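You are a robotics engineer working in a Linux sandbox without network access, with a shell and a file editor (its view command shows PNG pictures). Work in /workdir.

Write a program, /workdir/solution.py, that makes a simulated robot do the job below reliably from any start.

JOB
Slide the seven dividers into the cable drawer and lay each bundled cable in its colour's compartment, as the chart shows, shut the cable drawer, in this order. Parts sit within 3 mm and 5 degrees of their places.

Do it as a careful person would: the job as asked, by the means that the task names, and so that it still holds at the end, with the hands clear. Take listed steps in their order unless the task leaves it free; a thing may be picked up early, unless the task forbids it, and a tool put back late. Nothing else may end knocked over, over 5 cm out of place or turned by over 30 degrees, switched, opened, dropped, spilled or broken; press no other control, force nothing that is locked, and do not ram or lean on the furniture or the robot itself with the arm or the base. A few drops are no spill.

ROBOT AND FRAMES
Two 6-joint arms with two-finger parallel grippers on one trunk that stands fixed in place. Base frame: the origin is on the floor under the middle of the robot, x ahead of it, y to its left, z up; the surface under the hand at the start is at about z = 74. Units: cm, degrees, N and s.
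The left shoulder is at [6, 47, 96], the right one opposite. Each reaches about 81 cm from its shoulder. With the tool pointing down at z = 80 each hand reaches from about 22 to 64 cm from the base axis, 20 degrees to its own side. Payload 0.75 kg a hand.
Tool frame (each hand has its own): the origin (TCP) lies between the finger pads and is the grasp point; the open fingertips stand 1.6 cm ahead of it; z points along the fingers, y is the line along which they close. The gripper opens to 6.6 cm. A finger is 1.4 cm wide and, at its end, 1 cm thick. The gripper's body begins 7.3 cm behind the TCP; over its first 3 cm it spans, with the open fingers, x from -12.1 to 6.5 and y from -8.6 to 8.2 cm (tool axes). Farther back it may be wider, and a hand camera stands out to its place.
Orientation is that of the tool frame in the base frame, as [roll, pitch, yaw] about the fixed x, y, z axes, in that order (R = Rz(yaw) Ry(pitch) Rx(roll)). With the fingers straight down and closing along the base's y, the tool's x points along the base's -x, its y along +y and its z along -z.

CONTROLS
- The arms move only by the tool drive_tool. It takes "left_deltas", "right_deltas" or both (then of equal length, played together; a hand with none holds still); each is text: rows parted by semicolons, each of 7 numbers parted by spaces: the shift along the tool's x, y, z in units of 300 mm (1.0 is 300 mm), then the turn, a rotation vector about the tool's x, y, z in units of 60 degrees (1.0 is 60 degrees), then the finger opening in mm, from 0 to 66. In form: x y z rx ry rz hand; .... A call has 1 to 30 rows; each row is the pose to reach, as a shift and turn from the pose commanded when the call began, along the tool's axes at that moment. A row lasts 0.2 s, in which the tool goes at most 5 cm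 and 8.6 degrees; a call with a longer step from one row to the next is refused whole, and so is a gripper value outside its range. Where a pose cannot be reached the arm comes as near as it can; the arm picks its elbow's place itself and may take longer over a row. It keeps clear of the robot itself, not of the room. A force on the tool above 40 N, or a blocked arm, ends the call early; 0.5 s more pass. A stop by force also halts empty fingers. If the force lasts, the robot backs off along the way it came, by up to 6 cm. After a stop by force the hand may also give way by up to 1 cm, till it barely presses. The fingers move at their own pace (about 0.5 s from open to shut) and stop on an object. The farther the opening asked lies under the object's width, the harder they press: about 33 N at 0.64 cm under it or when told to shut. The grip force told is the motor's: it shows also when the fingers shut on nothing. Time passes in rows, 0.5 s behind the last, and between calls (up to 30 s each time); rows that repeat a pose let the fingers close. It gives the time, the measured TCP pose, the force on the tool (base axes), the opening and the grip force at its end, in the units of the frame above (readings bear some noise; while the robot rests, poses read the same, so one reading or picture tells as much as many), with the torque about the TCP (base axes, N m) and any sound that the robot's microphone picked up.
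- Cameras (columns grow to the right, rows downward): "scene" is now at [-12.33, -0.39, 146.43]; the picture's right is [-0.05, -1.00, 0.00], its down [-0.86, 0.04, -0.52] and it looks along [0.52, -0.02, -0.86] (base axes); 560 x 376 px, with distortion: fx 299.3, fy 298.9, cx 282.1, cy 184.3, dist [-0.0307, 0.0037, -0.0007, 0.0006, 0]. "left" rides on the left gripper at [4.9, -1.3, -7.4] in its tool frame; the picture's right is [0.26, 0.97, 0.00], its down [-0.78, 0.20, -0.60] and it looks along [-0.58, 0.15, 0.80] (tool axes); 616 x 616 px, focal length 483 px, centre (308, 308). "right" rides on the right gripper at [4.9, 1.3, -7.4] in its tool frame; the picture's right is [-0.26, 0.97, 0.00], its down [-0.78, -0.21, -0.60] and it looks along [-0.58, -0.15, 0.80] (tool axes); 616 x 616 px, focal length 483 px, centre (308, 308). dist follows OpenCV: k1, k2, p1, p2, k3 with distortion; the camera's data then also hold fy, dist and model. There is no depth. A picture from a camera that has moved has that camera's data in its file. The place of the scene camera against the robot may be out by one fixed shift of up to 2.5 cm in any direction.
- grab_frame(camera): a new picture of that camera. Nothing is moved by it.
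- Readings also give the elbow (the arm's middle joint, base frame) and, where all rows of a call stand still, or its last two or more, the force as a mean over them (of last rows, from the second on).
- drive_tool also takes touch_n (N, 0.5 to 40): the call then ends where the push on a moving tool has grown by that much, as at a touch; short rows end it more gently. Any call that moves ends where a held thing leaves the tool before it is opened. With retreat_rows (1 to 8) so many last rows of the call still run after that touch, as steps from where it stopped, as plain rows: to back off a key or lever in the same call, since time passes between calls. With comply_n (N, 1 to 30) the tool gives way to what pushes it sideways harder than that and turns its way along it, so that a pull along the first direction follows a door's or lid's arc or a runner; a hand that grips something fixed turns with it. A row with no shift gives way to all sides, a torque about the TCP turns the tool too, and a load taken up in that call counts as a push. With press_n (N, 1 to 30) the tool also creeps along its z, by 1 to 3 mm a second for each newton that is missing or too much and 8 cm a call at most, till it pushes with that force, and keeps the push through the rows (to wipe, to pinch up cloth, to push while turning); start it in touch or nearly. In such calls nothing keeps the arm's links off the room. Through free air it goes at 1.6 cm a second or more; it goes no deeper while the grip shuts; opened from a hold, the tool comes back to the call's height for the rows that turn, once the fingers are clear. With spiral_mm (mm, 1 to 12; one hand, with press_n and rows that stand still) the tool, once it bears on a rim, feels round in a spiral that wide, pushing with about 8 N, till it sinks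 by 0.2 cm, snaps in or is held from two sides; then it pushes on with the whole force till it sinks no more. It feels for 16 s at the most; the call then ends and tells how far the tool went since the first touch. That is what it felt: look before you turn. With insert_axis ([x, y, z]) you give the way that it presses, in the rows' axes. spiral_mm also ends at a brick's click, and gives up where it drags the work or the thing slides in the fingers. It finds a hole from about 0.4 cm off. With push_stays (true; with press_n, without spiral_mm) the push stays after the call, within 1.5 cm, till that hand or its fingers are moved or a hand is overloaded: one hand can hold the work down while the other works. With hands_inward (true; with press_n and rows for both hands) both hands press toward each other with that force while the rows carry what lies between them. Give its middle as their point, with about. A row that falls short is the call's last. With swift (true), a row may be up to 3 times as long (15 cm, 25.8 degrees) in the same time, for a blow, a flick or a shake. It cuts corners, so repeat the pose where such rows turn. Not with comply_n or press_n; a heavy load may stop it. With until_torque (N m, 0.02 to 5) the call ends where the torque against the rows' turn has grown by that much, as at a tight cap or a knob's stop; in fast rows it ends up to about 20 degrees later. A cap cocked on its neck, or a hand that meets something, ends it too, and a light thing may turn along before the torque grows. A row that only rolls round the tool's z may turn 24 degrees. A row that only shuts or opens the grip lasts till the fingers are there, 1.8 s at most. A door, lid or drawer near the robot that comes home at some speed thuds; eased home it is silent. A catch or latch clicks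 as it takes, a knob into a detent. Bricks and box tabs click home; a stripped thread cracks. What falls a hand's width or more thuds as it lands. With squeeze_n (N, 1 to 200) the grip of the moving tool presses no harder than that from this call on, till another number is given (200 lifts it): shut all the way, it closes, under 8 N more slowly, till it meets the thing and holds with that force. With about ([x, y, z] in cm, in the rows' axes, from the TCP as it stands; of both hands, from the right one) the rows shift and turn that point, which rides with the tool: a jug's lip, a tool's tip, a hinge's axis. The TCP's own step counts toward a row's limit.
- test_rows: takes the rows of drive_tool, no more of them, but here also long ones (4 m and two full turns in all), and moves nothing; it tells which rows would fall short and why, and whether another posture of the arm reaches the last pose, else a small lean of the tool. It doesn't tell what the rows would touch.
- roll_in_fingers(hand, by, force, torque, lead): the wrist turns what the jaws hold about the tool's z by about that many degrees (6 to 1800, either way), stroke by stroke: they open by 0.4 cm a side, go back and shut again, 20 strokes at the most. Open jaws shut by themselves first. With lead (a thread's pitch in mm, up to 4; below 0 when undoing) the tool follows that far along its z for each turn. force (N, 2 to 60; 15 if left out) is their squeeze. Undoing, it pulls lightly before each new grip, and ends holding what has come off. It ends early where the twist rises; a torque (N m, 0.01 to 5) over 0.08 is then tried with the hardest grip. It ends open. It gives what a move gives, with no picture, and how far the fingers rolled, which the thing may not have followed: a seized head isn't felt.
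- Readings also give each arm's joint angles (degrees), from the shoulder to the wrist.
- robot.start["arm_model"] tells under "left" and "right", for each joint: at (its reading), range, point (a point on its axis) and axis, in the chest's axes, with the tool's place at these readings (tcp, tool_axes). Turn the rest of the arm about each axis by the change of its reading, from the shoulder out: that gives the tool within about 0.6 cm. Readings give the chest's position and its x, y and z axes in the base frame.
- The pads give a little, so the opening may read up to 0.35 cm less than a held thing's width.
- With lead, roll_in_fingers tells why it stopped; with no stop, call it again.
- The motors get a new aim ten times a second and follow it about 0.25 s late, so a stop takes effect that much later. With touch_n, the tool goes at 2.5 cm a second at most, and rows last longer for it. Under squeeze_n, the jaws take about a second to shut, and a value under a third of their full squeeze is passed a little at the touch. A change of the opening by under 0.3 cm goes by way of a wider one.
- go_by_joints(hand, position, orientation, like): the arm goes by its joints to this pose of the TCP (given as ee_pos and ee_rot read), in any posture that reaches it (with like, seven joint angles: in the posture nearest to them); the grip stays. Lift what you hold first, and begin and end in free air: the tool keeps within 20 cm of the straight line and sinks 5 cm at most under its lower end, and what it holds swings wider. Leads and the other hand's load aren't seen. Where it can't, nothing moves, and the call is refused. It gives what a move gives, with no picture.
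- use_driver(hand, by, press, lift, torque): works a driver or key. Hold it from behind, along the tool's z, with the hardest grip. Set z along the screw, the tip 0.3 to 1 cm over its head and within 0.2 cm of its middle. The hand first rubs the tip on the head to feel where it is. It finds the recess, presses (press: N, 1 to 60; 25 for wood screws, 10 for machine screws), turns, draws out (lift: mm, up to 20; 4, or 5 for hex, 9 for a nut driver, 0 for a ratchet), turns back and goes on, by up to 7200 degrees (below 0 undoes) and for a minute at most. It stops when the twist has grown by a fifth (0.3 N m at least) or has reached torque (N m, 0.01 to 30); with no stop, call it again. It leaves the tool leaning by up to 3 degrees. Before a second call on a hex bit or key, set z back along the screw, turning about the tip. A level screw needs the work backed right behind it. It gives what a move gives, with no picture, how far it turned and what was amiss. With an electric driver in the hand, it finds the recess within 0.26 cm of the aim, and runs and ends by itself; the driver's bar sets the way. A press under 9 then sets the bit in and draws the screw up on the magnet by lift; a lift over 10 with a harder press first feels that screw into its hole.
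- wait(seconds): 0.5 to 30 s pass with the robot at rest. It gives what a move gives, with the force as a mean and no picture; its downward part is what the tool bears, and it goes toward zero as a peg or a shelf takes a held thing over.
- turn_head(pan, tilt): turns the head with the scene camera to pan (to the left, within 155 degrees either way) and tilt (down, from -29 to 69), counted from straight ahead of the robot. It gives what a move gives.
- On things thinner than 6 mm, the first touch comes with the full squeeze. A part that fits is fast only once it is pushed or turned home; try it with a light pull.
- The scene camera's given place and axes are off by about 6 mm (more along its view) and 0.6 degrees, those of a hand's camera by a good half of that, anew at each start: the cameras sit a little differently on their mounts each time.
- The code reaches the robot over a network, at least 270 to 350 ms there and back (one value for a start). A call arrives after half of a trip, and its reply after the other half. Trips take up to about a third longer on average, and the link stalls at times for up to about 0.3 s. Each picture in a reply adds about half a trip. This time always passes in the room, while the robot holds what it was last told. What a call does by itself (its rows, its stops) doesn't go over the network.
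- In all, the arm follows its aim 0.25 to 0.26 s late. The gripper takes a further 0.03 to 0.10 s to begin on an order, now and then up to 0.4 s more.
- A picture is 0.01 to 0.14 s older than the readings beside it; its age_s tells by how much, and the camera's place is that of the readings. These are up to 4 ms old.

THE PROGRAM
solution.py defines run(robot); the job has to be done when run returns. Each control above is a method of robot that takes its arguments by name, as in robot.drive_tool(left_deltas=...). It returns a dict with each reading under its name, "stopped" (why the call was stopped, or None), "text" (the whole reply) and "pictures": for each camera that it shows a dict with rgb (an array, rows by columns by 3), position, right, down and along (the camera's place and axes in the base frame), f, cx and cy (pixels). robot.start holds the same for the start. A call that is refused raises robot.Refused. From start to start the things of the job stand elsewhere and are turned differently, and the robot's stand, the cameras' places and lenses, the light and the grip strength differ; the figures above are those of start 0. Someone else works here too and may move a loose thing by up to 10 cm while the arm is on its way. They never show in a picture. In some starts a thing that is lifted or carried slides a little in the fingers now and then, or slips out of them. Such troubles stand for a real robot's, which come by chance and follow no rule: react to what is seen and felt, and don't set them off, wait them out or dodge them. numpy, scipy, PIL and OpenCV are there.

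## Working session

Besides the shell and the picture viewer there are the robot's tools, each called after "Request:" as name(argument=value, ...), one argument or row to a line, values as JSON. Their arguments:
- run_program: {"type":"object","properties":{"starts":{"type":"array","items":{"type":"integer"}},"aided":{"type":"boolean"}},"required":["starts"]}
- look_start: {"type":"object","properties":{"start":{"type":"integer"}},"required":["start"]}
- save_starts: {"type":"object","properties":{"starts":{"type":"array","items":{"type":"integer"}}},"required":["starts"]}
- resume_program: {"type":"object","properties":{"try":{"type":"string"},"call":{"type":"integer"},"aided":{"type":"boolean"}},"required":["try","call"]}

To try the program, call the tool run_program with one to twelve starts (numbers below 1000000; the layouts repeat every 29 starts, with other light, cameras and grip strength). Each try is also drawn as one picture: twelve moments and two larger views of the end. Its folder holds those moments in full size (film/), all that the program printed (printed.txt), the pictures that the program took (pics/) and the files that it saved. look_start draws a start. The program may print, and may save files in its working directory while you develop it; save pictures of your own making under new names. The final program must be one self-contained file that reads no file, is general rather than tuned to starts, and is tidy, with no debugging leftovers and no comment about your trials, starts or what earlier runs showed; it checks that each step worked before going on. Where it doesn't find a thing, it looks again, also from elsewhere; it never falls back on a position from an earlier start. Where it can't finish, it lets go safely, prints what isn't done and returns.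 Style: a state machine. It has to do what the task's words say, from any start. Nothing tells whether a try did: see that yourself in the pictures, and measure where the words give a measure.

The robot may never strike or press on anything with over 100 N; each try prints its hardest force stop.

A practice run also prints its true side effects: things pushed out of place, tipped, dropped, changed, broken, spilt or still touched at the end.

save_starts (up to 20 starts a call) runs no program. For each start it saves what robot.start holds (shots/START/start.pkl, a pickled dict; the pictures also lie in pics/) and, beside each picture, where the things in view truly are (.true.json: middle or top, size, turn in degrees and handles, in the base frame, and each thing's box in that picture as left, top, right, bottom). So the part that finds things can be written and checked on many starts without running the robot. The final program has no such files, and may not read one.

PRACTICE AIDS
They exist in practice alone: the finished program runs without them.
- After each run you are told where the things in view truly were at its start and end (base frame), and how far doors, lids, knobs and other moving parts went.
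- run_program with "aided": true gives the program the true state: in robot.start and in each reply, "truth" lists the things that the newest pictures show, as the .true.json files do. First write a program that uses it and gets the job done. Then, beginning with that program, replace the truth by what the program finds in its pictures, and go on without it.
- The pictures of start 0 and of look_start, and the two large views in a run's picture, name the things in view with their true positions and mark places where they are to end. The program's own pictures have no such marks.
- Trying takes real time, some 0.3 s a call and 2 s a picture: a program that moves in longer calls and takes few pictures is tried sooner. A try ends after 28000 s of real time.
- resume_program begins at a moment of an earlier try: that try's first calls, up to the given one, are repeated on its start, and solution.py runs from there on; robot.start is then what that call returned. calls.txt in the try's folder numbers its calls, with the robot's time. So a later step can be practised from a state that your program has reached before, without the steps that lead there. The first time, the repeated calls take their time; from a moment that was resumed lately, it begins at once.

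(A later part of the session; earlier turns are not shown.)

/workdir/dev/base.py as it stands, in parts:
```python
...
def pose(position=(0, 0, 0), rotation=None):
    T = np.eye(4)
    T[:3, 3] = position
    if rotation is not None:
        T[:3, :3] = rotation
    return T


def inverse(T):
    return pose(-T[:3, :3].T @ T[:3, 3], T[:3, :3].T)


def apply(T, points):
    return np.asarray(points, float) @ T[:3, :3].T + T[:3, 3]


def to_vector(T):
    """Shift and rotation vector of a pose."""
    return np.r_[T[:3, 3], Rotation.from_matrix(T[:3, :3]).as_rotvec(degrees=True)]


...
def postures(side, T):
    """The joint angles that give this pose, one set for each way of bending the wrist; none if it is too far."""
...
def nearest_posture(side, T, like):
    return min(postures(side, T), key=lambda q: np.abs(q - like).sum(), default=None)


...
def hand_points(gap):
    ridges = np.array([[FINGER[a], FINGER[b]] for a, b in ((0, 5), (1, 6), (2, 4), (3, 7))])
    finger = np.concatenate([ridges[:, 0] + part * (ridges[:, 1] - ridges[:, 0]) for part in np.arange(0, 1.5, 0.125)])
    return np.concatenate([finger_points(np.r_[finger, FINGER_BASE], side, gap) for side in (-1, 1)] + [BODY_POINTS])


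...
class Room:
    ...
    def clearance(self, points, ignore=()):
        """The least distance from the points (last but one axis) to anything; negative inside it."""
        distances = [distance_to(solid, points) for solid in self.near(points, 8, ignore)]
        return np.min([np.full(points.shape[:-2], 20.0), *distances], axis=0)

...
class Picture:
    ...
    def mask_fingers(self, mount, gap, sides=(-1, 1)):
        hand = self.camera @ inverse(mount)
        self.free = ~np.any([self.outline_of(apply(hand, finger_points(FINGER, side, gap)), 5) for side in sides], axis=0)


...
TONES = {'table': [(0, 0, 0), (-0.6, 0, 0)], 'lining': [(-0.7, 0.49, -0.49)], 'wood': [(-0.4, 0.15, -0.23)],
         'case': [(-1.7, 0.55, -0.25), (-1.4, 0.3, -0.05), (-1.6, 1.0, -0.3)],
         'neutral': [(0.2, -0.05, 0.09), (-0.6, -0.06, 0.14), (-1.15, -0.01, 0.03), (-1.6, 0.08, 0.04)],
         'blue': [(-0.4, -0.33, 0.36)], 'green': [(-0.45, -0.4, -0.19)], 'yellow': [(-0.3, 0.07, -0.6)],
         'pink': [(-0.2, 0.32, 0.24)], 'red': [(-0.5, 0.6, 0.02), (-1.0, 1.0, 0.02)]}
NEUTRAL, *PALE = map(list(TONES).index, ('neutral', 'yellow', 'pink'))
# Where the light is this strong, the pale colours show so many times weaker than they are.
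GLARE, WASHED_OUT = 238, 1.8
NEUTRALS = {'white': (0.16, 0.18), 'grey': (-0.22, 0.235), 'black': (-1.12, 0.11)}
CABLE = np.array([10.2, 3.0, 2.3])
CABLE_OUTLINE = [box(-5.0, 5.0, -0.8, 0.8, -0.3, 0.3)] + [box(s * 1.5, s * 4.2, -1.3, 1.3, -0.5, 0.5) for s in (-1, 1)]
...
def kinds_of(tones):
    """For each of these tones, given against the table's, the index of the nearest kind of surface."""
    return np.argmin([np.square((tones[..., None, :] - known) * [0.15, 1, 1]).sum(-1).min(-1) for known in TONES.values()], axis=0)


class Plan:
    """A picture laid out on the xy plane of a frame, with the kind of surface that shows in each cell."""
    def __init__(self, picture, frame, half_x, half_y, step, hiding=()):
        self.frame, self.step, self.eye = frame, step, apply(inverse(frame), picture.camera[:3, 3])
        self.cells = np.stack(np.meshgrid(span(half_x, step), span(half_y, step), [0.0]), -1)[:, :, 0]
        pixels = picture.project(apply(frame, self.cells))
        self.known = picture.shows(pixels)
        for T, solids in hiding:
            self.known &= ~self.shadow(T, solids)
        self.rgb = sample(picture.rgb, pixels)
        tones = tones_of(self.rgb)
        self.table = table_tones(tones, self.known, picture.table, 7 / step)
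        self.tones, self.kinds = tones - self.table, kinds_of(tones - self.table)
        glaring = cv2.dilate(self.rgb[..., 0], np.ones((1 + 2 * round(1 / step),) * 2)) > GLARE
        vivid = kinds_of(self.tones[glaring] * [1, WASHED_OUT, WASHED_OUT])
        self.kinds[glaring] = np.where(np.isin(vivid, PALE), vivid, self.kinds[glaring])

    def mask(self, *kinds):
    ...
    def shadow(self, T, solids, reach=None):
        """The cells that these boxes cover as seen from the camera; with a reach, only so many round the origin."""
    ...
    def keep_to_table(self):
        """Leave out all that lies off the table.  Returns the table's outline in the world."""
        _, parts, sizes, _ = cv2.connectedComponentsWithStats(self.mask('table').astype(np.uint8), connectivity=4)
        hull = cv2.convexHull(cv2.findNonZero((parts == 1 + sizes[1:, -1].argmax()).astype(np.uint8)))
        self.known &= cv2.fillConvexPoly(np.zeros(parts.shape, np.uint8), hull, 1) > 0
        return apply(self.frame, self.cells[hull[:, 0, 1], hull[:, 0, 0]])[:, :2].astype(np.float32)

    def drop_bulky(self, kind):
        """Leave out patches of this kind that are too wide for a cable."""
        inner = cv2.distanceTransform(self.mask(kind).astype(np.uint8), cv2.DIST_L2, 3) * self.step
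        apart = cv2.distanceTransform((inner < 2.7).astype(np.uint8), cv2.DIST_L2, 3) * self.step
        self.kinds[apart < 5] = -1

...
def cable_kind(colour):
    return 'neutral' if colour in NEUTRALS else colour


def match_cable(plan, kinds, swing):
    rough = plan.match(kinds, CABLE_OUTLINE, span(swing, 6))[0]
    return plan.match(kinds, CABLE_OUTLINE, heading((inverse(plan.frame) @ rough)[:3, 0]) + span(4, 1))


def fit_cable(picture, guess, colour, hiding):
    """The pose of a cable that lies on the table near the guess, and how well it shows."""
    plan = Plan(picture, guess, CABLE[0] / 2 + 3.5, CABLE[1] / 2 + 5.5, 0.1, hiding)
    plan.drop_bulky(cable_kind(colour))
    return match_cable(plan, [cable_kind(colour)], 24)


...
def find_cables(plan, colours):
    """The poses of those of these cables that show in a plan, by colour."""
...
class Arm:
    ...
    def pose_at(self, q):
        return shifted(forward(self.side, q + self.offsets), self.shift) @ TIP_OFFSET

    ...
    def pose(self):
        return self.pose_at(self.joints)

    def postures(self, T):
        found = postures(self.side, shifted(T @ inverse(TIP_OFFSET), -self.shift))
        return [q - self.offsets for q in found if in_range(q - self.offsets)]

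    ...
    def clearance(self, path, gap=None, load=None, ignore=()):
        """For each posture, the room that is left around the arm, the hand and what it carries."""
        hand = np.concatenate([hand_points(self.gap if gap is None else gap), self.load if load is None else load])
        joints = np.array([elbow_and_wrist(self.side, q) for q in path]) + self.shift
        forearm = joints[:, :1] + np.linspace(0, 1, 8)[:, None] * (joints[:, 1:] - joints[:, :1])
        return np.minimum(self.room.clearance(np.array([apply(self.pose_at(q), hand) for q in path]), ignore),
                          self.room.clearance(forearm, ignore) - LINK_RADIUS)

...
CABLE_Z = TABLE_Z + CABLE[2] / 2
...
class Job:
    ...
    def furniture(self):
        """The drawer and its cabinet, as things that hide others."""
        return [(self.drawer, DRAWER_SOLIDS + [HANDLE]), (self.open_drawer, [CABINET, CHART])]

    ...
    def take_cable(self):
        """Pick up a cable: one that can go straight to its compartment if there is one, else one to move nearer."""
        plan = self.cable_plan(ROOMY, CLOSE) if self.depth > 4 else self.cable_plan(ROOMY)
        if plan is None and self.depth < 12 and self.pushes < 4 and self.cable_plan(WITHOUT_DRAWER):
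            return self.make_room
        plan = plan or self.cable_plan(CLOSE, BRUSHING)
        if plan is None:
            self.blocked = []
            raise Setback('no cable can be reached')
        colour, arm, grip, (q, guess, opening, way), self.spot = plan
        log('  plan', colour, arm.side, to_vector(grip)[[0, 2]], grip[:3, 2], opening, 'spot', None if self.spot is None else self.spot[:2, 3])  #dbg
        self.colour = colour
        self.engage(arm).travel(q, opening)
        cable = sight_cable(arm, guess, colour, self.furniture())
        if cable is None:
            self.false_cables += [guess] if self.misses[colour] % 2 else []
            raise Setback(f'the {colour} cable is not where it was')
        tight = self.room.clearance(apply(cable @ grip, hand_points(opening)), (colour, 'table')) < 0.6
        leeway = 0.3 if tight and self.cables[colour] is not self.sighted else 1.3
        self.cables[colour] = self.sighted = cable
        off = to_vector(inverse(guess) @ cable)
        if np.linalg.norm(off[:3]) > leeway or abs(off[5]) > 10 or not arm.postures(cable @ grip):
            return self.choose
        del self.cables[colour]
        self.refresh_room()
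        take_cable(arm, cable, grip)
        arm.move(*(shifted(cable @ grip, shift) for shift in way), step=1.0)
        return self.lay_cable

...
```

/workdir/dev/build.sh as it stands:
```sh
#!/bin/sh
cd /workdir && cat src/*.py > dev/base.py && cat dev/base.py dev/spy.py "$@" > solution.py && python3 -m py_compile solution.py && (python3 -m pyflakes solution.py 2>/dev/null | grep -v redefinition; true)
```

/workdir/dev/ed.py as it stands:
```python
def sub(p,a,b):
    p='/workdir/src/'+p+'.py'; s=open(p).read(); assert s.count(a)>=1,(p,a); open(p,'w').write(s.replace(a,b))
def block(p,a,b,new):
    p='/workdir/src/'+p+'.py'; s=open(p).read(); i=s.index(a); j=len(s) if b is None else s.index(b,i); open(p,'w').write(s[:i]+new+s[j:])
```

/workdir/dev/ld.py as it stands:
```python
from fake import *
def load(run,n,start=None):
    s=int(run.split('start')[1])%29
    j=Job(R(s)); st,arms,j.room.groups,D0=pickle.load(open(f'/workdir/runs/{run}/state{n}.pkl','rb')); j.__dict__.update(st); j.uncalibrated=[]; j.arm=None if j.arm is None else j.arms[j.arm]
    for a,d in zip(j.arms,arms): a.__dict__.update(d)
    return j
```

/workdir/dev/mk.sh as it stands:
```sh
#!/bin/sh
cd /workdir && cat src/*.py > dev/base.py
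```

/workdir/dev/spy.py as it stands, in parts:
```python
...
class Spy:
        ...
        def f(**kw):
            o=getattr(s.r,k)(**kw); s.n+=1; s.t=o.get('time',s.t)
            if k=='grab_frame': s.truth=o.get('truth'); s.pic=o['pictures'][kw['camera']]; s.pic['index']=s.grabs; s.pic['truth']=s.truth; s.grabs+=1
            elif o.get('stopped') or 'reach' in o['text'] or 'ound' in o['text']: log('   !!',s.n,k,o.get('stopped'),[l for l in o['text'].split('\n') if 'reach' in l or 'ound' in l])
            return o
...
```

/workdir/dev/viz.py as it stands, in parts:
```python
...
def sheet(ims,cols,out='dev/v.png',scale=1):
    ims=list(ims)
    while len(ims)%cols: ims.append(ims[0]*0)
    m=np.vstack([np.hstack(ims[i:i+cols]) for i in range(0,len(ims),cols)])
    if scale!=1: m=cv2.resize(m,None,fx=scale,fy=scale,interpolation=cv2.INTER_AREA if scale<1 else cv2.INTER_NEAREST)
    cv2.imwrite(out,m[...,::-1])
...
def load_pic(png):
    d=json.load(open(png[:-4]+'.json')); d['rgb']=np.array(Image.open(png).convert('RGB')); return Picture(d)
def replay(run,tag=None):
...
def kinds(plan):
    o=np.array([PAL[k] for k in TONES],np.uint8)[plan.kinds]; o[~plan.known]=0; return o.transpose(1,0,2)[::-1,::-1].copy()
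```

```bash
cd /workdir && cat > /tmp/e.py <<'E'
import sys; sys.path.insert(0,'dev')
from ed import *
sub('f_z_colour','''        glaring = cv2.dilate(self.rgb[..., 0], np.ones((1 + 2 * round(1 / step),) * 2)) > GLARE
        vivid = kinds_of(self.tones[glaring] * [1, WASHED_OUT, WASHED_OUT])
        self.kinds[glaring] = np.where(np.isin(vivid, PALE), vivid, self.kinds[glaring])
''','''        self.allow_for_glare()

    def allow_for_glare(self):
        """Strong light washes out the pale colours, and whitens the table, which stays smooth as no cable does."""
        around = np.ones((1 + 2 * round(1 / self.step),) * 2)
        glaring = cv2.dilate(self.rgb[..., 0], around) > GLARE
        vivid = kinds_of(self.tones[glaring] * [1, WASHED_OUT, WASHED_OUT])
        self.kinds[glaring] = np.where(np.isin(vivid, PALE), vivid, self.kinds[glaring])
        self.kinds[cv2.erode(self.rgb[..., 1], around) > GLARE] = BARE
''')
sub('f_z_colour','''NEUTRAL, *PALE = map(list(TONES).index, ('neutral', 'yellow', 'pink'))
# Where the light is this strong, the pale colours show so many times weaker than they are.
''','''BARE, NEUTRAL, *PALE = map(list(TONES).index, ('table', 'neutral', 'yellow', 'pink'))
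''')
E
python3 /tmp/e.py; sh dev/mk.sh; cat > dev/t_g.py <<'E'
import sys; sys.path.insert(0,'/workdir/dev')
from viz import *
from ld import load
L=[]
base.log=lambda *a:L.append(a)
def files(run): return sorted((f for f in glob.glob(f'/workdir/runs/{run}/pics/*.png') if '/000_' not in f),key=lambda f:int(f.split('/')[-1].split('_')[0]))
def calls(run): return [int(l.split()[0].strip(':.')) for l in open(f'/workdir/runs/{run}/calls.txt') if 'grab_frame' in l]
def rgbv(plan): return np.clip(plan.rgb*plan.known[...,None],0,255).astype(np.uint8).transpose(1,0,2)[::-1,::-1].copy()
ims=[];im2=[]
for run,n,ends in (('047_start620212',183,(175,221,267)),('047_start1035',175,(173,212))):
    j=load(run,n); F,C=files(run),calls(run); a=j.arms[0]
    for e in ends:
      for i in [i for i,c in enumerate(C) if e-5<=c<=e]:
        p=load_pic(F[i]); p.camera=p.camera@inverse(a.read_mount); q=nearest_posture('left',p.camera,a.joints); 
        q=min(postures('left',p.camera),key=lambda q:abs(q[3])+.3*abs(q[5])); p.camera=a.pose_at(q)@a.mount; p.mask_fingers(a.mount,6.6); p.table=a.table_tone
        plan=Plan(p,pose([j.open_drawer[0,3]-20,50,CABLE_Z]),16,16,0.3,j.furniture()); plan.keep_to_table()
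        if e in (175,173): ims+=[rgbv(plan)]; im2+=[kinds(plan)]
        L.clear(); f=find_cables(plan,['white','yellow','black']); print(run,C[i],{c:f[c][:2,3] for c in f},[float(a[4].round(2)) for a in L if a[0]=='  cable'])
sheet(ims+im2,len(ims),scale=2.4)
E
python3 dev/t_g.py
```

```text
047_start620212 171 {} [0.12999999523162842, 0.20000000298023224, 0.12999999523162842, 0.12999999523162842, 0.12999999523162842]
047_start620212 173 {'yellow': array([32.39, 43.4 ])} [0.1599999964237213, 0.33000001311302185, 0.07000000029802322, 0.07000000029802322, 0.07000000029802322]
047_start620212 175 {'yellow': array([32.69, 42.8 ])} [0.25999999046325684, 0.3400000035762787, 0.25999999046325684, 0.25999999046325684, 0.25999999046325684]
047_start620212 217 {} [0.17000000178813934, 0.18000000715255737, 0.17000000178813934, 0.17000000178813934, 0.17000000178813934]
047_start620212 219 {} [0.2199999988079071, 0.10999999940395355, 0.2199999988079071, 0.2199999988079071, 0.2199999988079071]
047_start620212 221 {'yellow': array([32.69, 42.8 ])} [0.20000000298023224, 0.3700000047683716, 0.1899999976158142, 0.1899999976158142, 0.1899999976158142]
047_start620212 263 {} [0.33000001311302185, 0.12999999523162842, 0.33000001311302185, 0.33000001311302185, 0.33000001311302185]
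047_start620212 265 {'yellow': array([32.39, 43.4 ])} [0.1599999964237213, 0.27000001072883606, 0.07000000029802322, 0.07000000029802322, 0.07000000029802322]
047_start620212 267 {'yellow': array([32.39, 43.1 ])} [0.20000000298023224, 0.33000001311302185, 0.20000000298023224, 0.20000000298023224, 0.20000000298023224]
047_start1035 169 {'yellow': array([31.36, 41.  ]), 'black': array([43.96, 42.5 ])} [0.8999999761581421, 0.8600000143051147, 0.1899999976158142, 0.1899999976158142, 0.1899999976158142]
047_start1035 171 {'yellow': array([31.06, 41.3 ]), 'black': array([43.36, 42.5 ])} [0.7799999713897705, 0.4000000059604645, 0.009999999776482582, 0.009999999776482582, 0.009999999776482582]
047_start1035 173 {'yellow': array([31.06, 41.3 ]), 'black': array([43.96, 42.5 ])} [0.8500000238418579, 0.7799999713897705, 0.17000000178813934, 0.17000000178813934, 0.17000000178813934]
047_start1035 208 {'yellow': array([31.36, 41.  ]), 'black': array([43.96, 42.5 ])} [0.8999999761581421, 0.8600000143051147, 0.18000000715255737, 0.18000000715255737, 0.18000000715255737]
047_start1035 210 {'yellow': array([31.06, 41.3 ]), 'black': array([43.36, 42.5 ])} [0.8399999737739563, 0.44999998807907104, 0.0, 0.0, 0.0]
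047_start1035 212 {'yellow': array([31.36, 41.3 ]), 'black': array([43.96, 42.5 ])} [0.8600000143051147, 0.7699999809265137, 0.11999999731779099, 0.11999999731779099, 0.11999999731779099]
```

View /workdir/dev/v.png

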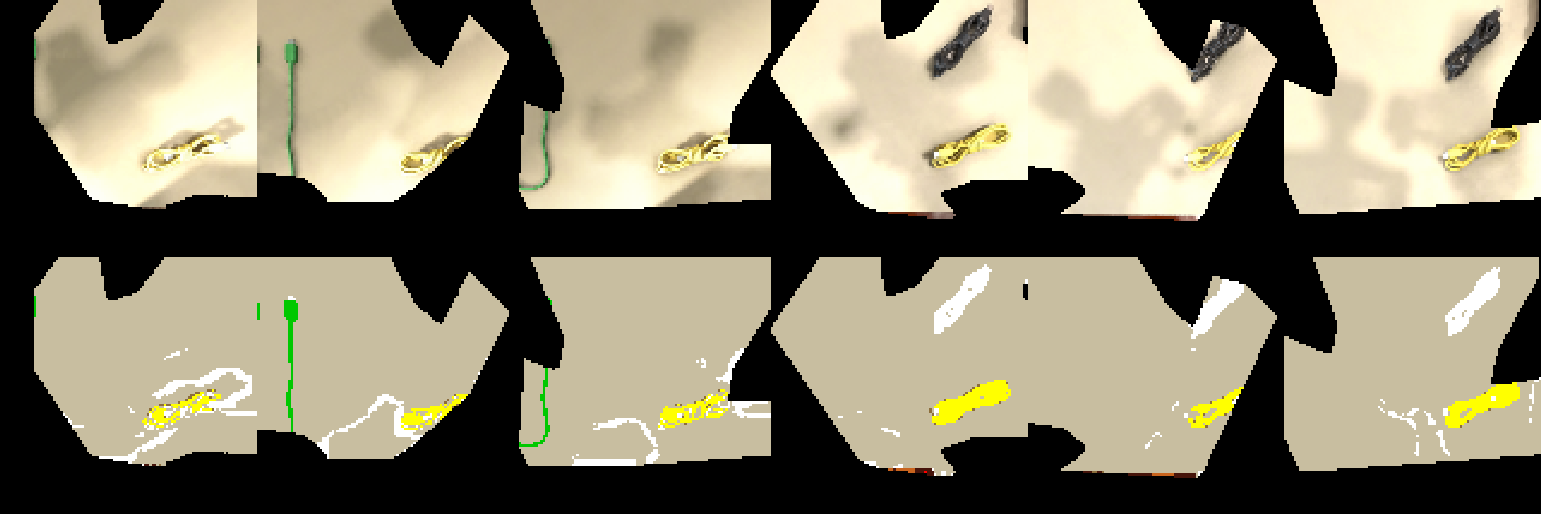

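```bash
cd /workdir && cat > /tmp/e.py <<'E'
import sys; sys.path.insert(0,'dev')
from ed import *
sub('f_z_colour','''self.kinds[cv2.erode(self.rgb[..., 1], around) > GLARE] = BARE''','''self.kinds[(self.kinds == NEUTRAL) & (cv2.erode(self.rgb[..., 1], around) > GLARE)] = BARE''')
E
python3 /tmp/e.py; sh dev/mk.sh; grep -E "sight (yellow|pink)" runs/047_start620212/log.txt;  cat > dev/t_g.py <<'E'
import sys; sys.path.insert(0,'/workdir/dev')
from viz import *
base.log=lambda *a:0
def rgbv(plan): return np.clip(plan.rgb*plan.known[...,None],0,255).astype(np.uint8).transpose(1,0,2)[::-1,::-1].copy()
ims=[];im2=[]
for run,cols in (('047_start620212',('yellow','pink')),('047_start904551',('black',))):
    n=0
    for t,a,k in replay(run,'fit_cable'):
        p,guess,colour,hiding=a
        if colour not in cols: continue
        n+=1
        if n>4: continue
        plan = Plan(p, guess, CABLE[0] / 2 + 3.5, CABLE[1] / 2 + 5.5, 0.1, hiding); plan.drop_bulky(cable_kind(colour)); T,s=match_cable(plan,[cable_kind(colour)],24)
        print(run,colour,to_vector(inverse(guess)@T)[[0,1,5]],s)
        o=kinds(plan); sh=plan.shadow(T,CABLE_OUTLINE).astype(np.uint8).T[::-1,::-1].copy(); cv2.drawContours(o,cv2.findContours(sh,0,1)[0],-1,(255,0,0),1)
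        ims.append(rgbv(plan)); im2.append(o)
sheet(ims+im2,len(ims),scale=1.4)
E
python3 dev/t_g.py
```

```text
  sight pink 112 [ 1.2 -0.1 -3. ] 0.47 true None
  sight pink 126 [0.2 0.  0. ] 0.7 true None
  sight yellow 337 [1.5 0.1 6. ] 0.48 true None
  sight yellow 339 [ 0.1 -0.  -0. ] 0.5 true None
  sight yellow 353 [ 0.2 -0.4  3. ] 0.74 true None
047_start620212 pink [ 1.2 -0.1 -3. ] 0.46650052
047_start620212 pink [0.2 0.  0. ] 0.6956308
047_start620212 yellow [1.5 0.1 6. ] 0.47620907
047_start620212 yellow [ 0.1 -0.  -0. ] 0.50293386
047_start904551 black [-0.2  0.6  0. ] 0.8002657
047_start904551 black [ 2.  -0.2 -1. ] 0.59798384
047_start904551 black [-1.6  0.1  1. ] 0.6090027
047_start904551 black [ 1.9 -0.1 -1. ] 0.58340394
```

View /workdir/dev/v.png

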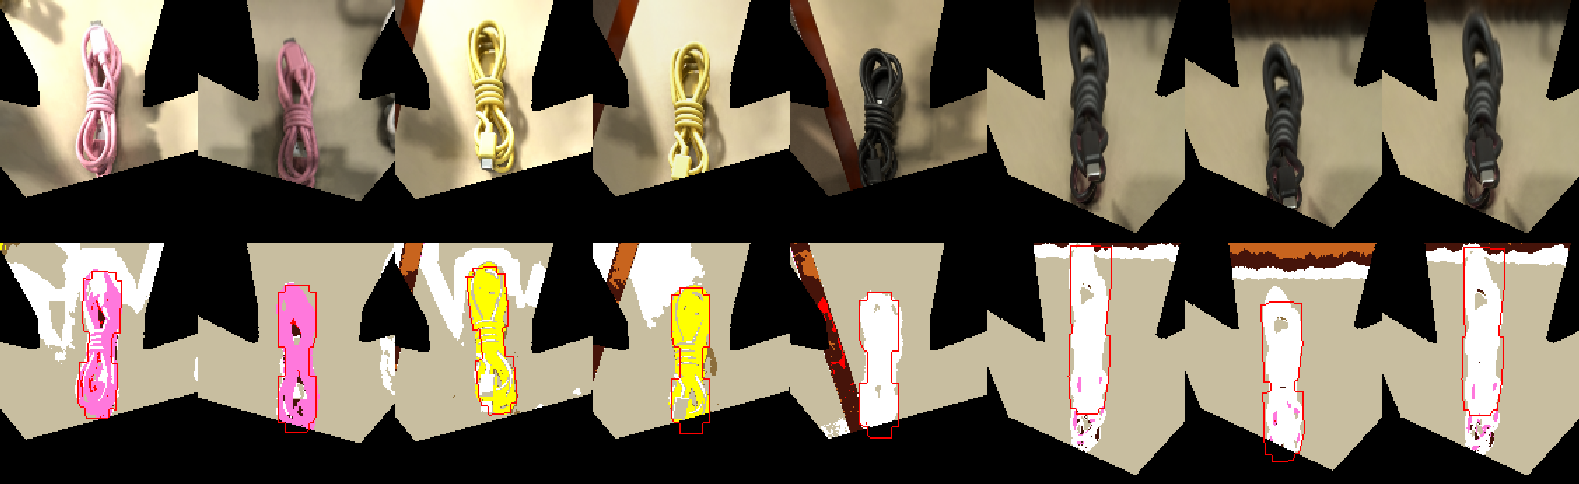

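```bash
cd /workdir && cat > /tmp/e.py <<'E'
import sys; sys.path.insert(0,'dev')
from ed import *
sub('j_job','''        tight = self.room.clearance(apply(cable @ grip, hand_points(opening)), (colour, 'table')) < 0.6
        leeway = 0.3 if tight and self.cables[colour] is not self.sighted else 1.3
''','''        if self.cables[colour] is self.sighted:
            cable, leeway = cable @ pose([(inverse(cable) @ guess)[0, 3] / 2, 0, 0]), 1.3
        else:
            leeway = 0.3 if self.room.clearance(apply(cable @ grip, hand_points(opening)), (colour, 'table')) < 0.6 else 1.3
''')
E
python3 /tmp/e.py; sh dev/build.sh; rm -rf keep/src_048; cp -r src keep/src_048; python3 -c "
import random
random.seed(48); print([random.randrange(3000,999999) for _ in range(10)])"; df -h /workdir | tail -1
```

```text
[577785, 333777, 141298, 586957, 749110, 563766, 319932, 834690, 986905, 532858]
/dev/vda        252G  8.4G   73G  11% /
```

Request:
run_program(
  starts=[904551,620212,577785,333777,141298,586957,749110,563766,319932,834690,986905,532858],
)

```text
start 904551: the program ran to its end; ended at 1024 s after 468 calls; force stops 0; side effects: none; picture: runs/048_start904551/film.png
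truly, at the start (base frame, cm): divider middle [42.0, -35.0, 76.6], turned -68.0 degrees; divider middle [43.1, -37.9, 76.6], turned -68.0 degrees; divider middle [44.2, -40.8, 76.6], turned -68.0 degrees; divider middle [45.4, -43.7, 76.6], turned -68.0 degrees; divider middle [46.5, -46.5, 76.6], turned -68.0 degrees; divider middle [47.7, -49.4, 76.6], turned -68.0 degrees; divider middle [48.8, -52.3, 76.6], turned -68.0 degrees; bundled cable middle [39.7, -9.3, 75.1], turned 171.0 degrees; bundled cable middle [45.8, -26.3, 75.1], turned 7.0 degrees; bundled cable middle [31.4, 33.3, 75.1], turned 66.0 degrees; bundled cable middle [41.4, -18.9, 75.1], turned 6.0 degrees; bundled cable middle [45.3, 7.7, 75.1], turned 4.0 degrees; bundled cable middle [36.8, 15.1, 75.1], turned 18.0 degrees; bundled cable middle [35.0, -0.4, 75.1], turned -26.0 degrees; bundled cable middle [41.3, 29.7, 75.1], turned -135.0 degrees; cable drawer middle [58.4, -11.5, 77.1], slid to 17.0 (shut 0.0, open 17.0)
truly, at the end (base frame, cm): bundled cable middle [76.7, -32.2, 76.9], turned 180.0 degrees; cable drawer middle [75.4, -11.5, 77.1], slid to -0.0 (shut 0.0, open 17.0); slotted block middle [45.3, -43.4, 74.9], turned -70.0 degrees; gadget plug middle [49.5, 59.6, 74.4], turned -90.0 degrees
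truly, parts that move: cable drawer slides from 0 (shut) to 170 (open) mm: 170 at the start, -0 to 170 on the way, -0 at the end
Done.

start 620212: the program ran to its end; ended at 946 s after 448 calls; force stops 0; side effects: none; picture: runs/048_start620212/film.png
truly, at the start (base frame, cm): divider middle [34.4, -27.3, 76.6], turned -82.0 degrees; divider middle [34.9, -30.4, 76.6], turned -82.0 degrees; divider middle [35.3, -33.5, 76.6], turned -82.0 degrees; divider middle [35.7, -36.5, 76.6], turned -82.0 degrees; divider middle [36.2, -39.6, 76.6], turned -82.0 degrees; divider middle [36.6, -42.7, 76.6], turned -82.0 degrees; divider middle [37.0, -45.7, 76.6], turned -82.0 degrees; bundled cable middle [37.2, -5.2, 75.1], turned -170.0 degrees; bundled cable middle [32.9, -20.9, 75.1], turned -4.0 degrees; bundled cable middle [37.5, 17.9, 75.1], turned -119.0 degrees; bundled cable middle [38.4, -12.0, 75.1], turned 178.0 degrees; bundled cable middle [28.9, 10.7, 75.1], turned -80.0 degrees; bundled cable middle [31.0, 45.7, 75.1], turned 107.0 degrees; bundled cable middle [34.3, 30.7, 75.1], turned -123.0 degrees; bundled cable middle [38.8, 3.9, 75.1], turned 29.0 degrees; cable drawer middle [53.4, -6.5, 77.1], slid to 17.0 (shut 0.0, open 17.0)
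truly, at the end (base frame, cm): bundled cable middle [71.8, -21.4, 76.9], turned -178.0 degrees; cable drawer middle [70.4, -6.5, 77.1], slid to -0.0 (shut 0.0, open 17.0); slotted block middle [35.8, -36.2, 74.9], turned -83.0 degrees; gadget plug middle [44.4, 64.7, 74.4], turned -90.0 degrees
truly, parts that move: cable drawer slides from 0 (shut) to 170 (open) mm: 170 at the start, -0 to 170 on the way, -0 at the end
Done.

start 577785: the program ran to its end; ended at 953 s after 430 calls; force stops 0; side effects: none; picture: runs/048_start577785/film.png
truly, at the start (base frame, cm): divider middle [34.4, -27.3, 76.6], turned -82.0 degrees; divider middle [34.9, -30.4, 76.6], turned -82.0 degrees; divider middle [35.3, -33.5, 76.6], turned -82.0 degrees; divider middle [35.7, -36.5, 76.6], turned -82.0 degrees; divider middle [36.2, -39.6, 76.6], turned -82.0 degrees; divider middle [36.6, -42.7, 76.6], turned -82.0 degrees; divider middle [37.0, -45.7, 76.6], turned -82.0 degrees; bundled cable middle [37.2, -5.2, 75.1], turned -170.0 degrees; bundled cable middle [32.9, -20.9, 75.1], turned -4.0 degrees; bundled cable middle [37.5, 17.9, 75.1], turned -119.0 degrees; bundled cable middle [38.4, -12.0, 75.1], turned 178.0 degrees; bundled cable middle [28.9, 10.7, 75.1], turned -80.0 degrees; bundled cable middle [31.0, 45.7, 75.1], turned 107.0 degrees; bundled cable middle [34.3, 30.7, 75.1], turned -123.0 degrees; bundled cable middle [38.8, 3.9, 75.1], turned 29.0 degrees; cable drawer middle [53.4, -6.5, 77.1], slid to 17.0 (shut 0.0, open 17.0)
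truly, at the end (base frame, cm): bundled cable middle [72.0, -21.4, 76.9], turned -179.0 degrees; cable drawer middle [70.4, -6.5, 77.1], slid to -0.0 (shut 0.0, open 17.0); slotted block middle [35.8, -36.9, 74.9], turned -83.0 degrees; gadget plug middle [44.4, 64.7, 74.4], turned -90.0 degrees
truly, parts that move: cable drawer slides from 0 (shut) to 170 (open) mm: 170 at the start, -0 to 170 on the way, -0 at the end
Done.

start 333777: the program ran to its end; ended at 1015 s after 451 calls; force stops 0; side effects: none; picture: runs/048_start333777/film.png
truly, at the start (base frame, cm): divider middle [33.6, -21.6, 76.6], turned -75.0 degrees; divider middle [34.4, -24.6, 76.6], turned -75.0 degrees; divider middle [35.2, -27.6, 76.6], turned -75.0 degrees; divider middle [36.0, -30.6, 76.6], turned -75.0 degrees; divider middle [36.8, -33.6, 76.6], turned -75.0 degrees; divider middle [37.6, -36.5, 76.6], turned -75.0 degrees; divider middle [38.4, -39.5, 76.6], turned -75.0 degrees; bundled cable middle [32.8, -6.6, 75.1], turned -168.0 degrees; bundled cable middle [29.5, 4.4, 75.1], turned -58.0 degrees; bundled cable middle [34.1, 30.4, 75.1], turned 147.0 degrees; bundled cable middle [40.2, -14.4, 75.1], turned 174.0 degrees; bundled cable middle [41.2, 13.1, 75.1], turned 48.0 degrees; bundled cable middle [29.7, 16.9, 75.1], turned -100.0 degrees; bundled cable middle [43.6, -4.3, 75.1], turned -105.0 degrees; bundled cable middle [40.7, 43.2, 75.1], turned 122.0 degrees; cable drawer middle [53.4, -6.5, 77.1], slid to 17.0 (shut 0.0, open 17.0)
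truly, at the end (base frame, cm): bundled cable middle [71.5, -27.5, 76.9], turned 0.0 degrees; cable drawer middle [70.4, -6.5, 77.1], slid to -0.0 (shut 0.0, open 17.0); slotted block middle [36.1, -31.0, 74.9], turned -76.0 degrees; gadget plug middle [44.4, 64.7, 74.4], turned -90.0 degrees
truly, parts that move: cable drawer slides from 0 (shut) to 170 (open) mm: 170 at the start, -0 to 170 on the way, -0 at the end
Done.

start 141298: the program ran to its end; ended at 1014 s after 456 calls; force stops 0; side effects: none; picture: runs/048_start141298/film.png
truly, at the start (base frame, cm): divider middle [32.4, -19.3, 76.6], turned -65.0 degrees; divider middle [33.7, -22.1, 76.6], turned -65.0 degrees; divider middle [35.0, -24.9, 76.6], turned -65.0 degrees; divider middle [36.4, -27.7, 76.6], turned -65.0 degrees; divider middle [37.7, -30.5, 76.6], turned -65.0 degrees; divider middle [39.0, -33.3, 76.6], turned -65.0 degrees; divider middle [40.4, -36.1, 76.6], turned -65.0 degrees; bundled cable middle [37.5, 5.5, 75.1], turned -11.0 degrees; bundled cable middle [36.1, -10.1, 75.1], turned -13.0 degrees; bundled cable middle [41.8, 45.7, 75.1], turned 160.0 degrees; bundled cable middle [32.2, -2.8, 75.1], turned 173.0 degrees; bundled cable middle [40.9, 15.9, 75.1], turned 177.0 degrees; bundled cable middle [33.4, 37.5, 75.1], turned -11.0 degrees; bundled cable middle [28.4, 13.8, 75.1], turned 97.0 degrees; bundled cable middle [31.8, 25.5, 75.1], turned 38.0 degrees; cable drawer middle [53.4, 3.5, 77.1], slid to 17.0 (shut 0.0, open 17.0)
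truly, at the end (base frame, cm): bundled cable middle [71.8, -17.2, 76.9], turned -1.0 degrees; cable drawer middle [70.4, 3.5, 77.1], slid to -0.0 (shut 0.0, open 17.0); slotted block middle [36.3, -27.2, 74.9], turned -66.0 degrees
truly, parts that move: cable drawer slides from 0 (shut) to 170 (open) mm: 170 at the start, -0 to 170 on the way, -0 at the end
Done.

start 586957: the program ran to its end; ended at 1385 s after 594 calls; force stops 0; side effects: none; picture: runs/048_start586957/film.png
truly, at the start (base frame, cm): divider middle [34.1, -19.8, 76.6], turned -83.0 degrees; divider middle [34.5, -22.9, 76.6], turned -83.0 degrees; divider middle [34.9, -26.0, 76.6], turned -83.0 degrees; divider middle [35.3, -29.1, 76.6], turned -83.0 degrees; divider middle [35.7, -32.1, 76.6], turned -83.0 degrees; divider middle [36.1, -35.2, 76.6], turned -83.0 degrees; divider middle [36.5, -38.3, 76.6], turned -83.0 degrees; bundled cable middle [40.6, 6.6, 75.1], turned 157.0 degrees; bundled cable middle [29.8, -9.1, 75.1], turned 79.0 degrees; bundled cable middle [37.8, 50.7, 75.1], turned -22.0 degrees; bundled cable middle [38.9, -7.4, 75.1], turned -45.0 degrees; bundled cable middle [40.8, 16.8, 75.1], turned 85.0 degrees; bundled cable middle [36.3, 35.3, 75.1], turned -30.0 degrees; bundled cable middle [30.2, 15.6, 75.1], turned -64.0 degrees; bundled cable middle [33.6, 27.5, 75.1], turned 170.0 degrees; cable drawer middle [53.4, 3.5, 77.1], slid to 17.0 (shut 0.0, open 17.0)
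truly, at the end (base frame, cm): bundled cable middle [71.9, -17.8, 76.9], turned 0.0 degrees; cable drawer middle [70.4, 3.5, 77.1], slid to -0.0 (shut 0.0, open 17.0); slotted block middle [35.4, -27.7, 74.9], turned -83.0 degrees
truly, parts that move: cable drawer slides from 0 (shut) to 170 (open) mm: 170 at the start, -0 to 170 on the way, -0 at the end
fit_divider: the right hand lost what it held
lift_divider: the right hand lost what it held
hand_over: the left arm cannot get there
Done.

start 749110: the program ran to its end; ended at 1691 s after 737 calls; force stops 0; side effects: none; picture: runs/048_start749110/film.png
truly, at the start (base frame, cm): divider middle [36.1, -10.2, 76.6], turned -78.0 degrees; divider middle [36.8, -13.2, 76.6], turned -78.0 degrees; divider middle [37.4, -16.2, 76.6], turned -78.0 degrees; divider middle [38.1, -19.3, 76.6], turned -78.0 degrees; divider middle [38.7, -22.3, 76.6], turned -78.0 degrees; divider middle [39.4, -25.3, 76.6], turned -78.0 degrees; divider middle [40.0, -28.4, 76.6], turned -78.0 degrees; bundled cable middle [28.6, 18.7, 75.1], turned -68.0 degrees; bundled cable middle [40.8, -2.9, 75.1], turned -176.0 degrees; bundled cable middle [46.4, 44.2, 75.1], turned -76.0 degrees; bundled cable middle [35.6, 5.4, 75.1], turned -136.0 degrees; bundled cable middle [43.6, 53.9, 75.1], turned 16.0 degrees; bundled cable middle [30.4, 32.3, 75.1], turned -18.0 degrees; bundled cable middle [38.9, 16.2, 75.1], turned -148.0 degrees; bundled cable middle [34.8, 46.6, 75.1], turned 176.0 degrees; cable drawer middle [53.4, 13.5, 77.1], slid to 17.0 (shut 0.0, open 17.0)
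truly, at the end (base frame, cm): 
truly, parts that move: cable drawer slides from 0 (shut) to 170 (open) mm: 170 at the start, 170 to 170 on the way, 170 at the end
take_cable: the white cable is not where it was
take_cable: the white cable is not where it was
take_cable: the white cable is not where it was
take_cable: the white cable is not where it was
take_cable: the white cable is not where it was
take_cable: the white cable is not where it was
take_cable: the white cable is not where it was
take_cable: the white cable is not where it was
take_cable: the white cable is not where it was
take_cable: the white cable is not where it was
take_cable: the white cable is not where it was
take_cable: the white cable is not where it was
take_cable: the white cable is not where it was
Done.

start 563766: the program ran to its end; ended at 1220 s after 532 calls; force stops 0; side effects: none; picture: runs/048_start563766/film.png
truly, at the start (base frame, cm): divider middle [38.3, -15.4, 76.6], turned -82.0 degrees; divider middle [38.7, -18.5, 76.6], turned -82.0 degrees; divider middle [39.1, -21.6, 76.6], turned -82.0 degrees; divider middle [39.5, -24.7, 76.6], turned -82.0 degrees; divider middle [39.9, -27.7, 76.6], turned -82.0 degrees; divider middle [40.3, -30.8, 76.6], turned -82.0 degrees; divider middle [40.8, -33.9, 76.6], turned -82.0 degrees; bundled cable middle [34.0, 19.4, 75.1], turned -154.0 degrees; bundled cable middle [38.8, -7.5, 75.1], turned 24.0 degrees; bundled cable middle [46.4, 42.0, 75.1], turned 85.0 degrees; bundled cable middle [46.3, 7.9, 75.1], turned 163.0 degrees; bundled cable middle [33.4, 51.0, 75.1], turned 111.0 degrees; bundled cable middle [35.4, 36.7, 75.1], turned 149.0 degrees; bundled cable middle [43.6, 18.7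, 75.1], turned -97.0 degrees; bundled cable middle [49.5, 28.2, 75.1], turned -88.0 degrees; cable drawer middle [58.4, 8.5, 77.1], slid to 17.0 (shut 0.0, open 17.0)
truly, at the end (base frame, cm): 
truly, parts that move: cable drawer slides from 0 (shut) to 170 (open) mm: 170 at the start, 113.5 to 170 on the way, 113.5 at the end
Done.

start 319932: the program ran to its end; ended at 1105 s after 493 calls; force stops 0; side effects: none; picture: runs/048_start319932/film.png
truly, at the start (base frame, cm): divider middle [36.8, -29.1, 76.6], turned -83.0 degrees; divider middle [37.2, -32.2, 76.6], turned -83.0 degrees; divider middle [37.6, -35.2, 76.6], turned -83.0 degrees; divider middle [37.9, -38.3, 76.6], turned -83.0 degrees; divider middle [38.3, -41.4, 76.6], turned -83.0 degrees; divider middle [38.7, -44.5, 76.6], turned -83.0 degrees; divider middle [39.1, -47.5, 76.6], turned -83.0 degrees; bundled cable middle [44.4, -12.8, 75.1], turned 176.0 degrees; bundled cable middle [49.3, -25.7, 75.1], turned 94.0 degrees; bundled cable middle [45.3, 37.5, 75.1], turned -130.0 degrees; bundled cable middle [36.5, -21.9, 75.1], turned 172.0 degrees; bundled cable middle [38.4, 12.3, 75.1], turned 44.0 degrees; bundled cable middle [35.3, 24.1, 75.1], turned -1.0 degrees; bundled cable middle [38.8, -4.4, 75.1], turned -163.0 degrees; bundled cable middle [49.5, 7.6, 75.1], turned 91.0 degrees; cable drawer middle [58.4, -11.5, 77.1], slid to 17.0 (shut 0.0, open 17.0)
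truly, at the end (base frame, cm): 
truly, parts that move: cable drawer slides from 0 (shut) to 170 (open) mm: 170 at the start, 115 to 170 on the way, 162.9 at the end
Done.

start 834690: the program ran to its end; ended at 961 s after 467 calls; force stops 0; side effects: none; picture: runs/048_start834690/film.png
truly, at the start (base frame, cm): divider middle [42.0, -35.0, 76.6], turned -68.0 degrees; divider middle [43.1, -37.9, 76.6], turned -68.0 degrees; divider middle [44.2, -40.8, 76.6], turned -68.0 degrees; divider middle [45.4, -43.7, 76.6], turned -68.0 degrees; divider middle [46.5, -46.5, 76.6], turned -68.0 degrees; divider middle [47.7, -49.4, 76.6], turned -68.0 degrees; divider middle [48.8, -52.3, 76.6], turned -68.0 degrees; bundled cable middle [39.7, -9.3, 75.1], turned 171.0 degrees; bundled cable middle [45.8, -26.3, 75.1], turned 7.0 degrees; bundled cable middle [31.4, 33.3, 75.1], turned 66.0 degrees; bundled cable middle [41.4, -18.9, 75.1], turned 6.0 degrees; bundled cable middle [45.3, 7.7, 75.1], turned 4.0 degrees; bundled cable middle [36.8, 15.1, 75.1], turned 18.0 degrees; bundled cable middle [35.0, -0.4, 75.1], turned -26.0 degrees; bundled cable middle [41.3, 29.7, 75.1], turned -135.0 degrees; cable drawer middle [58.4, -11.5, 77.1], slid to 17.0 (shut 0.0, open 17.0)
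truly, at the end (base frame, cm): bundled cable middle [77.3, -32.6, 76.9], turned -175.0 degrees; cable drawer middle [75.4, -11.5, 77.1], slid to -0.0 (shut 0.0, open 17.0); slotted block middle [45.4, -43.6, 74.9], turned -69.0 degrees; gadget plug middle [49.5, 59.6, 74.4], turned -90.0 degrees
truly, parts that move: cable drawer slides from 0 (shut) to 170 (open) mm: 170 at the start, -0 to 170 on the way, -0 at the end
Done.

start 986905: the program ran to its end; ended at 1191 s after 527 calls; force stops 0; side effects: none; picture: runs/048_start986905/film.png
truly, at the start (base frame, cm): divider middle [38.3, -15.4, 76.6], turned -82.0 degrees; divider middle [38.7, -18.5, 76.6], turned -82.0 degrees; divider middle [39.1, -21.6, 76.6], turned -82.0 degrees; divider middle [39.5, -24.6, 76.6], turned -82.0 degrees; divider middle [39.9, -27.7, 76.6], turned -82.0 degrees; divider middle [40.4, -30.8, 76.6], turned -82.0 degrees; divider middle [40.8, -33.9, 76.6], turned -82.0 degrees; bundled cable middle [34.0, 19.4, 75.1], turned -154.0 degrees; bundled cable middle [38.8, -7.5, 75.1], turned 24.0 degrees; bundled cable middle [46.4, 42.0, 75.1], turned 85.0 degrees; bundled cable middle [46.3, 7.9, 75.1], turned 163.0 degrees; bundled cable middle [33.4, 51.0, 75.1], turned 111.0 degrees; bundled cable middle [35.4, 36.7, 75.1], turned 149.0 degrees; bundled cable middle [43.5, 18.7, 75.1], turned -97.0 degrees; bundled cable middle [49.4, 28.2, 75.1], turned -88.0 degrees; cable drawer middle [58.4, 8.5, 77.1], slid to 17.0 (shut 0.0, open 17.0)
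truly, at the end (base frame, cm): divider middle [77.2, 26.5, 77.8], turned 90.0 degrees; divider middle [77.2, 20.6, 77.8], turned 90.0 degrees; divider middle [77.2, 14.5, 77.8], turned -90.0 degrees; divider middle [77.1, 8.6, 77.8], turned 90.0 degrees; divider middle [77.2, 2.5, 77.8], turned -90.0 degrees; bundled cable middle [76.8, -12.3, 76.9], turned -178.0 degrees; cable drawer middle [75.4, 8.5, 77.1], slid to -0.0 (shut 0.0, open 17.0); slotted block middle [39.5, -24.3, 74.9], turned -82.0 degrees
truly, parts that move: cable drawer slides from 0 (shut) to 170 (open) mm: 170 at the start, -0 to 170 on the way, -0 at the end
Done.

start 532858: the program ran to its end; ended at 1002 s after 488 calls; force stops 0; side effects: none; picture: runs/048_start532858/film.png
truly, at the start (base frame, cm): divider middle [42.0, -35.0, 76.6], turned -68.0 degrees; divider middle [43.1, -37.9, 76.6], turned -68.0 degrees; divider middle [44.2, -40.8, 76.6], turned -68.0 degrees; divider middle [45.4, -43.7, 76.6], turned -68.0 degrees; divider middle [46.5, -46.5, 76.6], turned -68.0 degrees; divider middle [47.7, -49.4, 76.6], turned -68.0 degrees; divider middle [48.8, -52.3, 76.6], turned -68.0 degrees; bundled cable middle [39.7, -9.3, 75.1], turned 171.0 degrees; bundled cable middle [45.8, -26.3, 75.1], turned 7.0 degrees; bundled cable middle [31.4, 33.3, 75.1], turned 66.0 degrees; bundled cable middle [41.4, -18.9, 75.1], turned 6.0 degrees; bundled cable middle [45.3, 7.7, 75.1], turned 4.0 degrees; bundled cable middle [36.8, 15.1, 75.1], turned 18.0 degrees; bundled cable middle [35.0, -0.4, 75.1], turned -26.0 degrees; bundled cable middle [41.3, 29.7, 75.1], turned -135.0 degrees; cable drawer middle [58.4, -11.5, 77.1], slid to 17.0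 (shut 0.0, open 17.0)
truly, at the end (base frame, cm): bundled cable middle [76.8, -32.4, 76.9], turned -180.0 degrees; cable drawer middle [75.4, -11.5, 77.1], slid to -0.0 (shut 0.0, open 17.0); slotted block middle [45.5, -43.7, 74.9], turned -69.0 degrees; gadget plug middle [49.5, 59.6, 74.4], turned -90.0 degrees
truly, parts that move: cable drawer slides from 0 (shut) to 170 (open) mm: 170 at the start, -0 to 170 on the way, -0 at the end
Done.
```

```bash
cd /workdir; cat dev/t_end.py; python3 dev/t_end.py 048_start749110 048_start563766 048_start319932; grep -E "cable white|neutrals|sight white|plan white|SETBACK|CABLE white|^find_cable|^ \[" runs/048_start749110/log.txt | sed -E 's/ +/ /g' | cut -c1-130 | head -70
```

```text
import sys; sys.path.insert(0,'/workdir/dev')
from viz import *
ims=[]
for run in sys.argv[1:]:
    F=sorted((f for f in glob.glob(f'/workdir/runs/{run}/pics/*scene.png')),key=lambda f:int(f.split('/')[-1].split('_')[0]))
    im=np.array(Image.open(F[-1]).convert('RGB'))[40:260,90:470].copy(); cv2.putText(im,run[4:],(5,212),0,.6,(0,255,0),2); ims.append(im)
sheet(ims,3,'/workdir/dev/v.png',1.3)
 cable white [43.3 -3. ] 6 0.95
 cable white [50.2 -6.6] 78 0.01
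 cable white [50.2 -6.6] 78 0.01
 neutrals [[-0.16 -1.02 0.1 ]
 [ 0.26 0.12 0.18]] [0.95 0.82 0.76]
 plan white left [ 0. -0.43] [ 0.34 0. -0.94] 4.8 spot None
 sight white 307 [ 3.5 5.4 -15. ] 0.53 true None
 sight white 307 [ 3.5 5.4 -15. ] 0.52 true None
SETBACK take_cable the white cable is not where it was 307
 cable white [43.3 -3. ] 6 0.95
 cable white [70.9 14.4] 78 0.0
 cable white [70.9 14.4] 78 0.0
 neutrals [[-0.18 -0.99 0.1 ]
 [ 0.27 0.12 0.18]] [0.95 0.78 0.73]
 plan white left [ 0. -0.43] [ 0.34 0. -0.94] 4.8 spot None
 sight white 315 [ 3.5 5.4 -15. ] 0.55 true None
 sight white 315 [ 3.5 5.4 -15. ] 0.55 true None
SETBACK take_cable the white cable is not where it was 315
 cable white [43.3 -3. ] 6 0.95
 cable white [31.3 19.2] 120 0.0
 cable white [31.3 19.2] 120 0.0
 neutrals [[-0.18 -1. ]
 [ 0.26 0.13]] [0.95 0.79]
 cable white [36.4 5.7] 48 0.05
 cable white [36.4 5.7] 48 0.05
 cable white [36.4 5.7] 48 0.05
 cable white [39.4 4.5] 48 0.07
 cable white [39.4 4.5] 48 0.07
 cable white [39.4 4.5] 48 0.07
 cable white [37.9 5.7] 36 0.0
 cable white [37.9 5.7] 36 0.0
 cable white [37.9 5.7] 36 0.0
 cable white [31.3 19.2] 120 0.0
 cable white [31.3 19.2] 120 0.0
 cable white [31.3 19.2] 120 0.0
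 cable white [49. 8.1] 90 0.04
 cable white [49. 8.1] 90 0.04
 cable white [49. 8.1] 90 0.04
 cable white [32.2 18.3] 108 0.02
 cable white [32.2 18.3] 108 0.02
 cable white [32.2 18.3] 108 0.02
 cable white [72.7 4.5] 96 0.0
 cable white [72.7 4.5] 96 0.0
 cable white [72.7 4.5] 96 0.0
find_cable 483 1072.2
 CABLE white left [-7.6 4.5 22. ] -0.01 true None
 CABLE white left [-4.8 4.5 17. ] 0.03 true None
 CABLE white left [-7.6 4.5 22. ] -0.01 true None
 cable white [22.65 41.6 ] 48 0.0
 cable white [22.65 41.6 ] 48 0.0
 cable white [22.65 41.6 ] 48 0.0
 cable white [52.95 37.1 ] 6 0.03
 cable white [52.95 37.1 ] 6 0.03
 cable white [52.95 37.1 ] 6 0.03
 cable white [52.95 36.8 ] 6 0.01
 cable white [52.95 36.8 ] 6 0.01
 cable white [52.95 36.8 ] 6 0.01
 cable white [31.65 18.6 ] 108 0.36
 cable white [46.05 14.7 ] 90 0.07
 cable white [46.05 14.7 ] 90 0.07
 neutrals [[-0.01]
 [ 0.18]] [0.36]
 plan white left [ 0. -0.41] [ 0.44 0. -0.9 ] 4.8 spot None
 sight white 503 [ 3.5 5.9 -15. ] 0.45 true None
 sight white 503 [ 3.5 5.9 -15. ] 0.45 true None
SETBACK take_cable the white cable is not where it was 503
 cable white [31. 18.6] 108 0.74
 cable white [72.7 -8.4] 96 0.0
 cable white [72.7 -8.4] 96 0.0
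 neutrals [[0.05]
```

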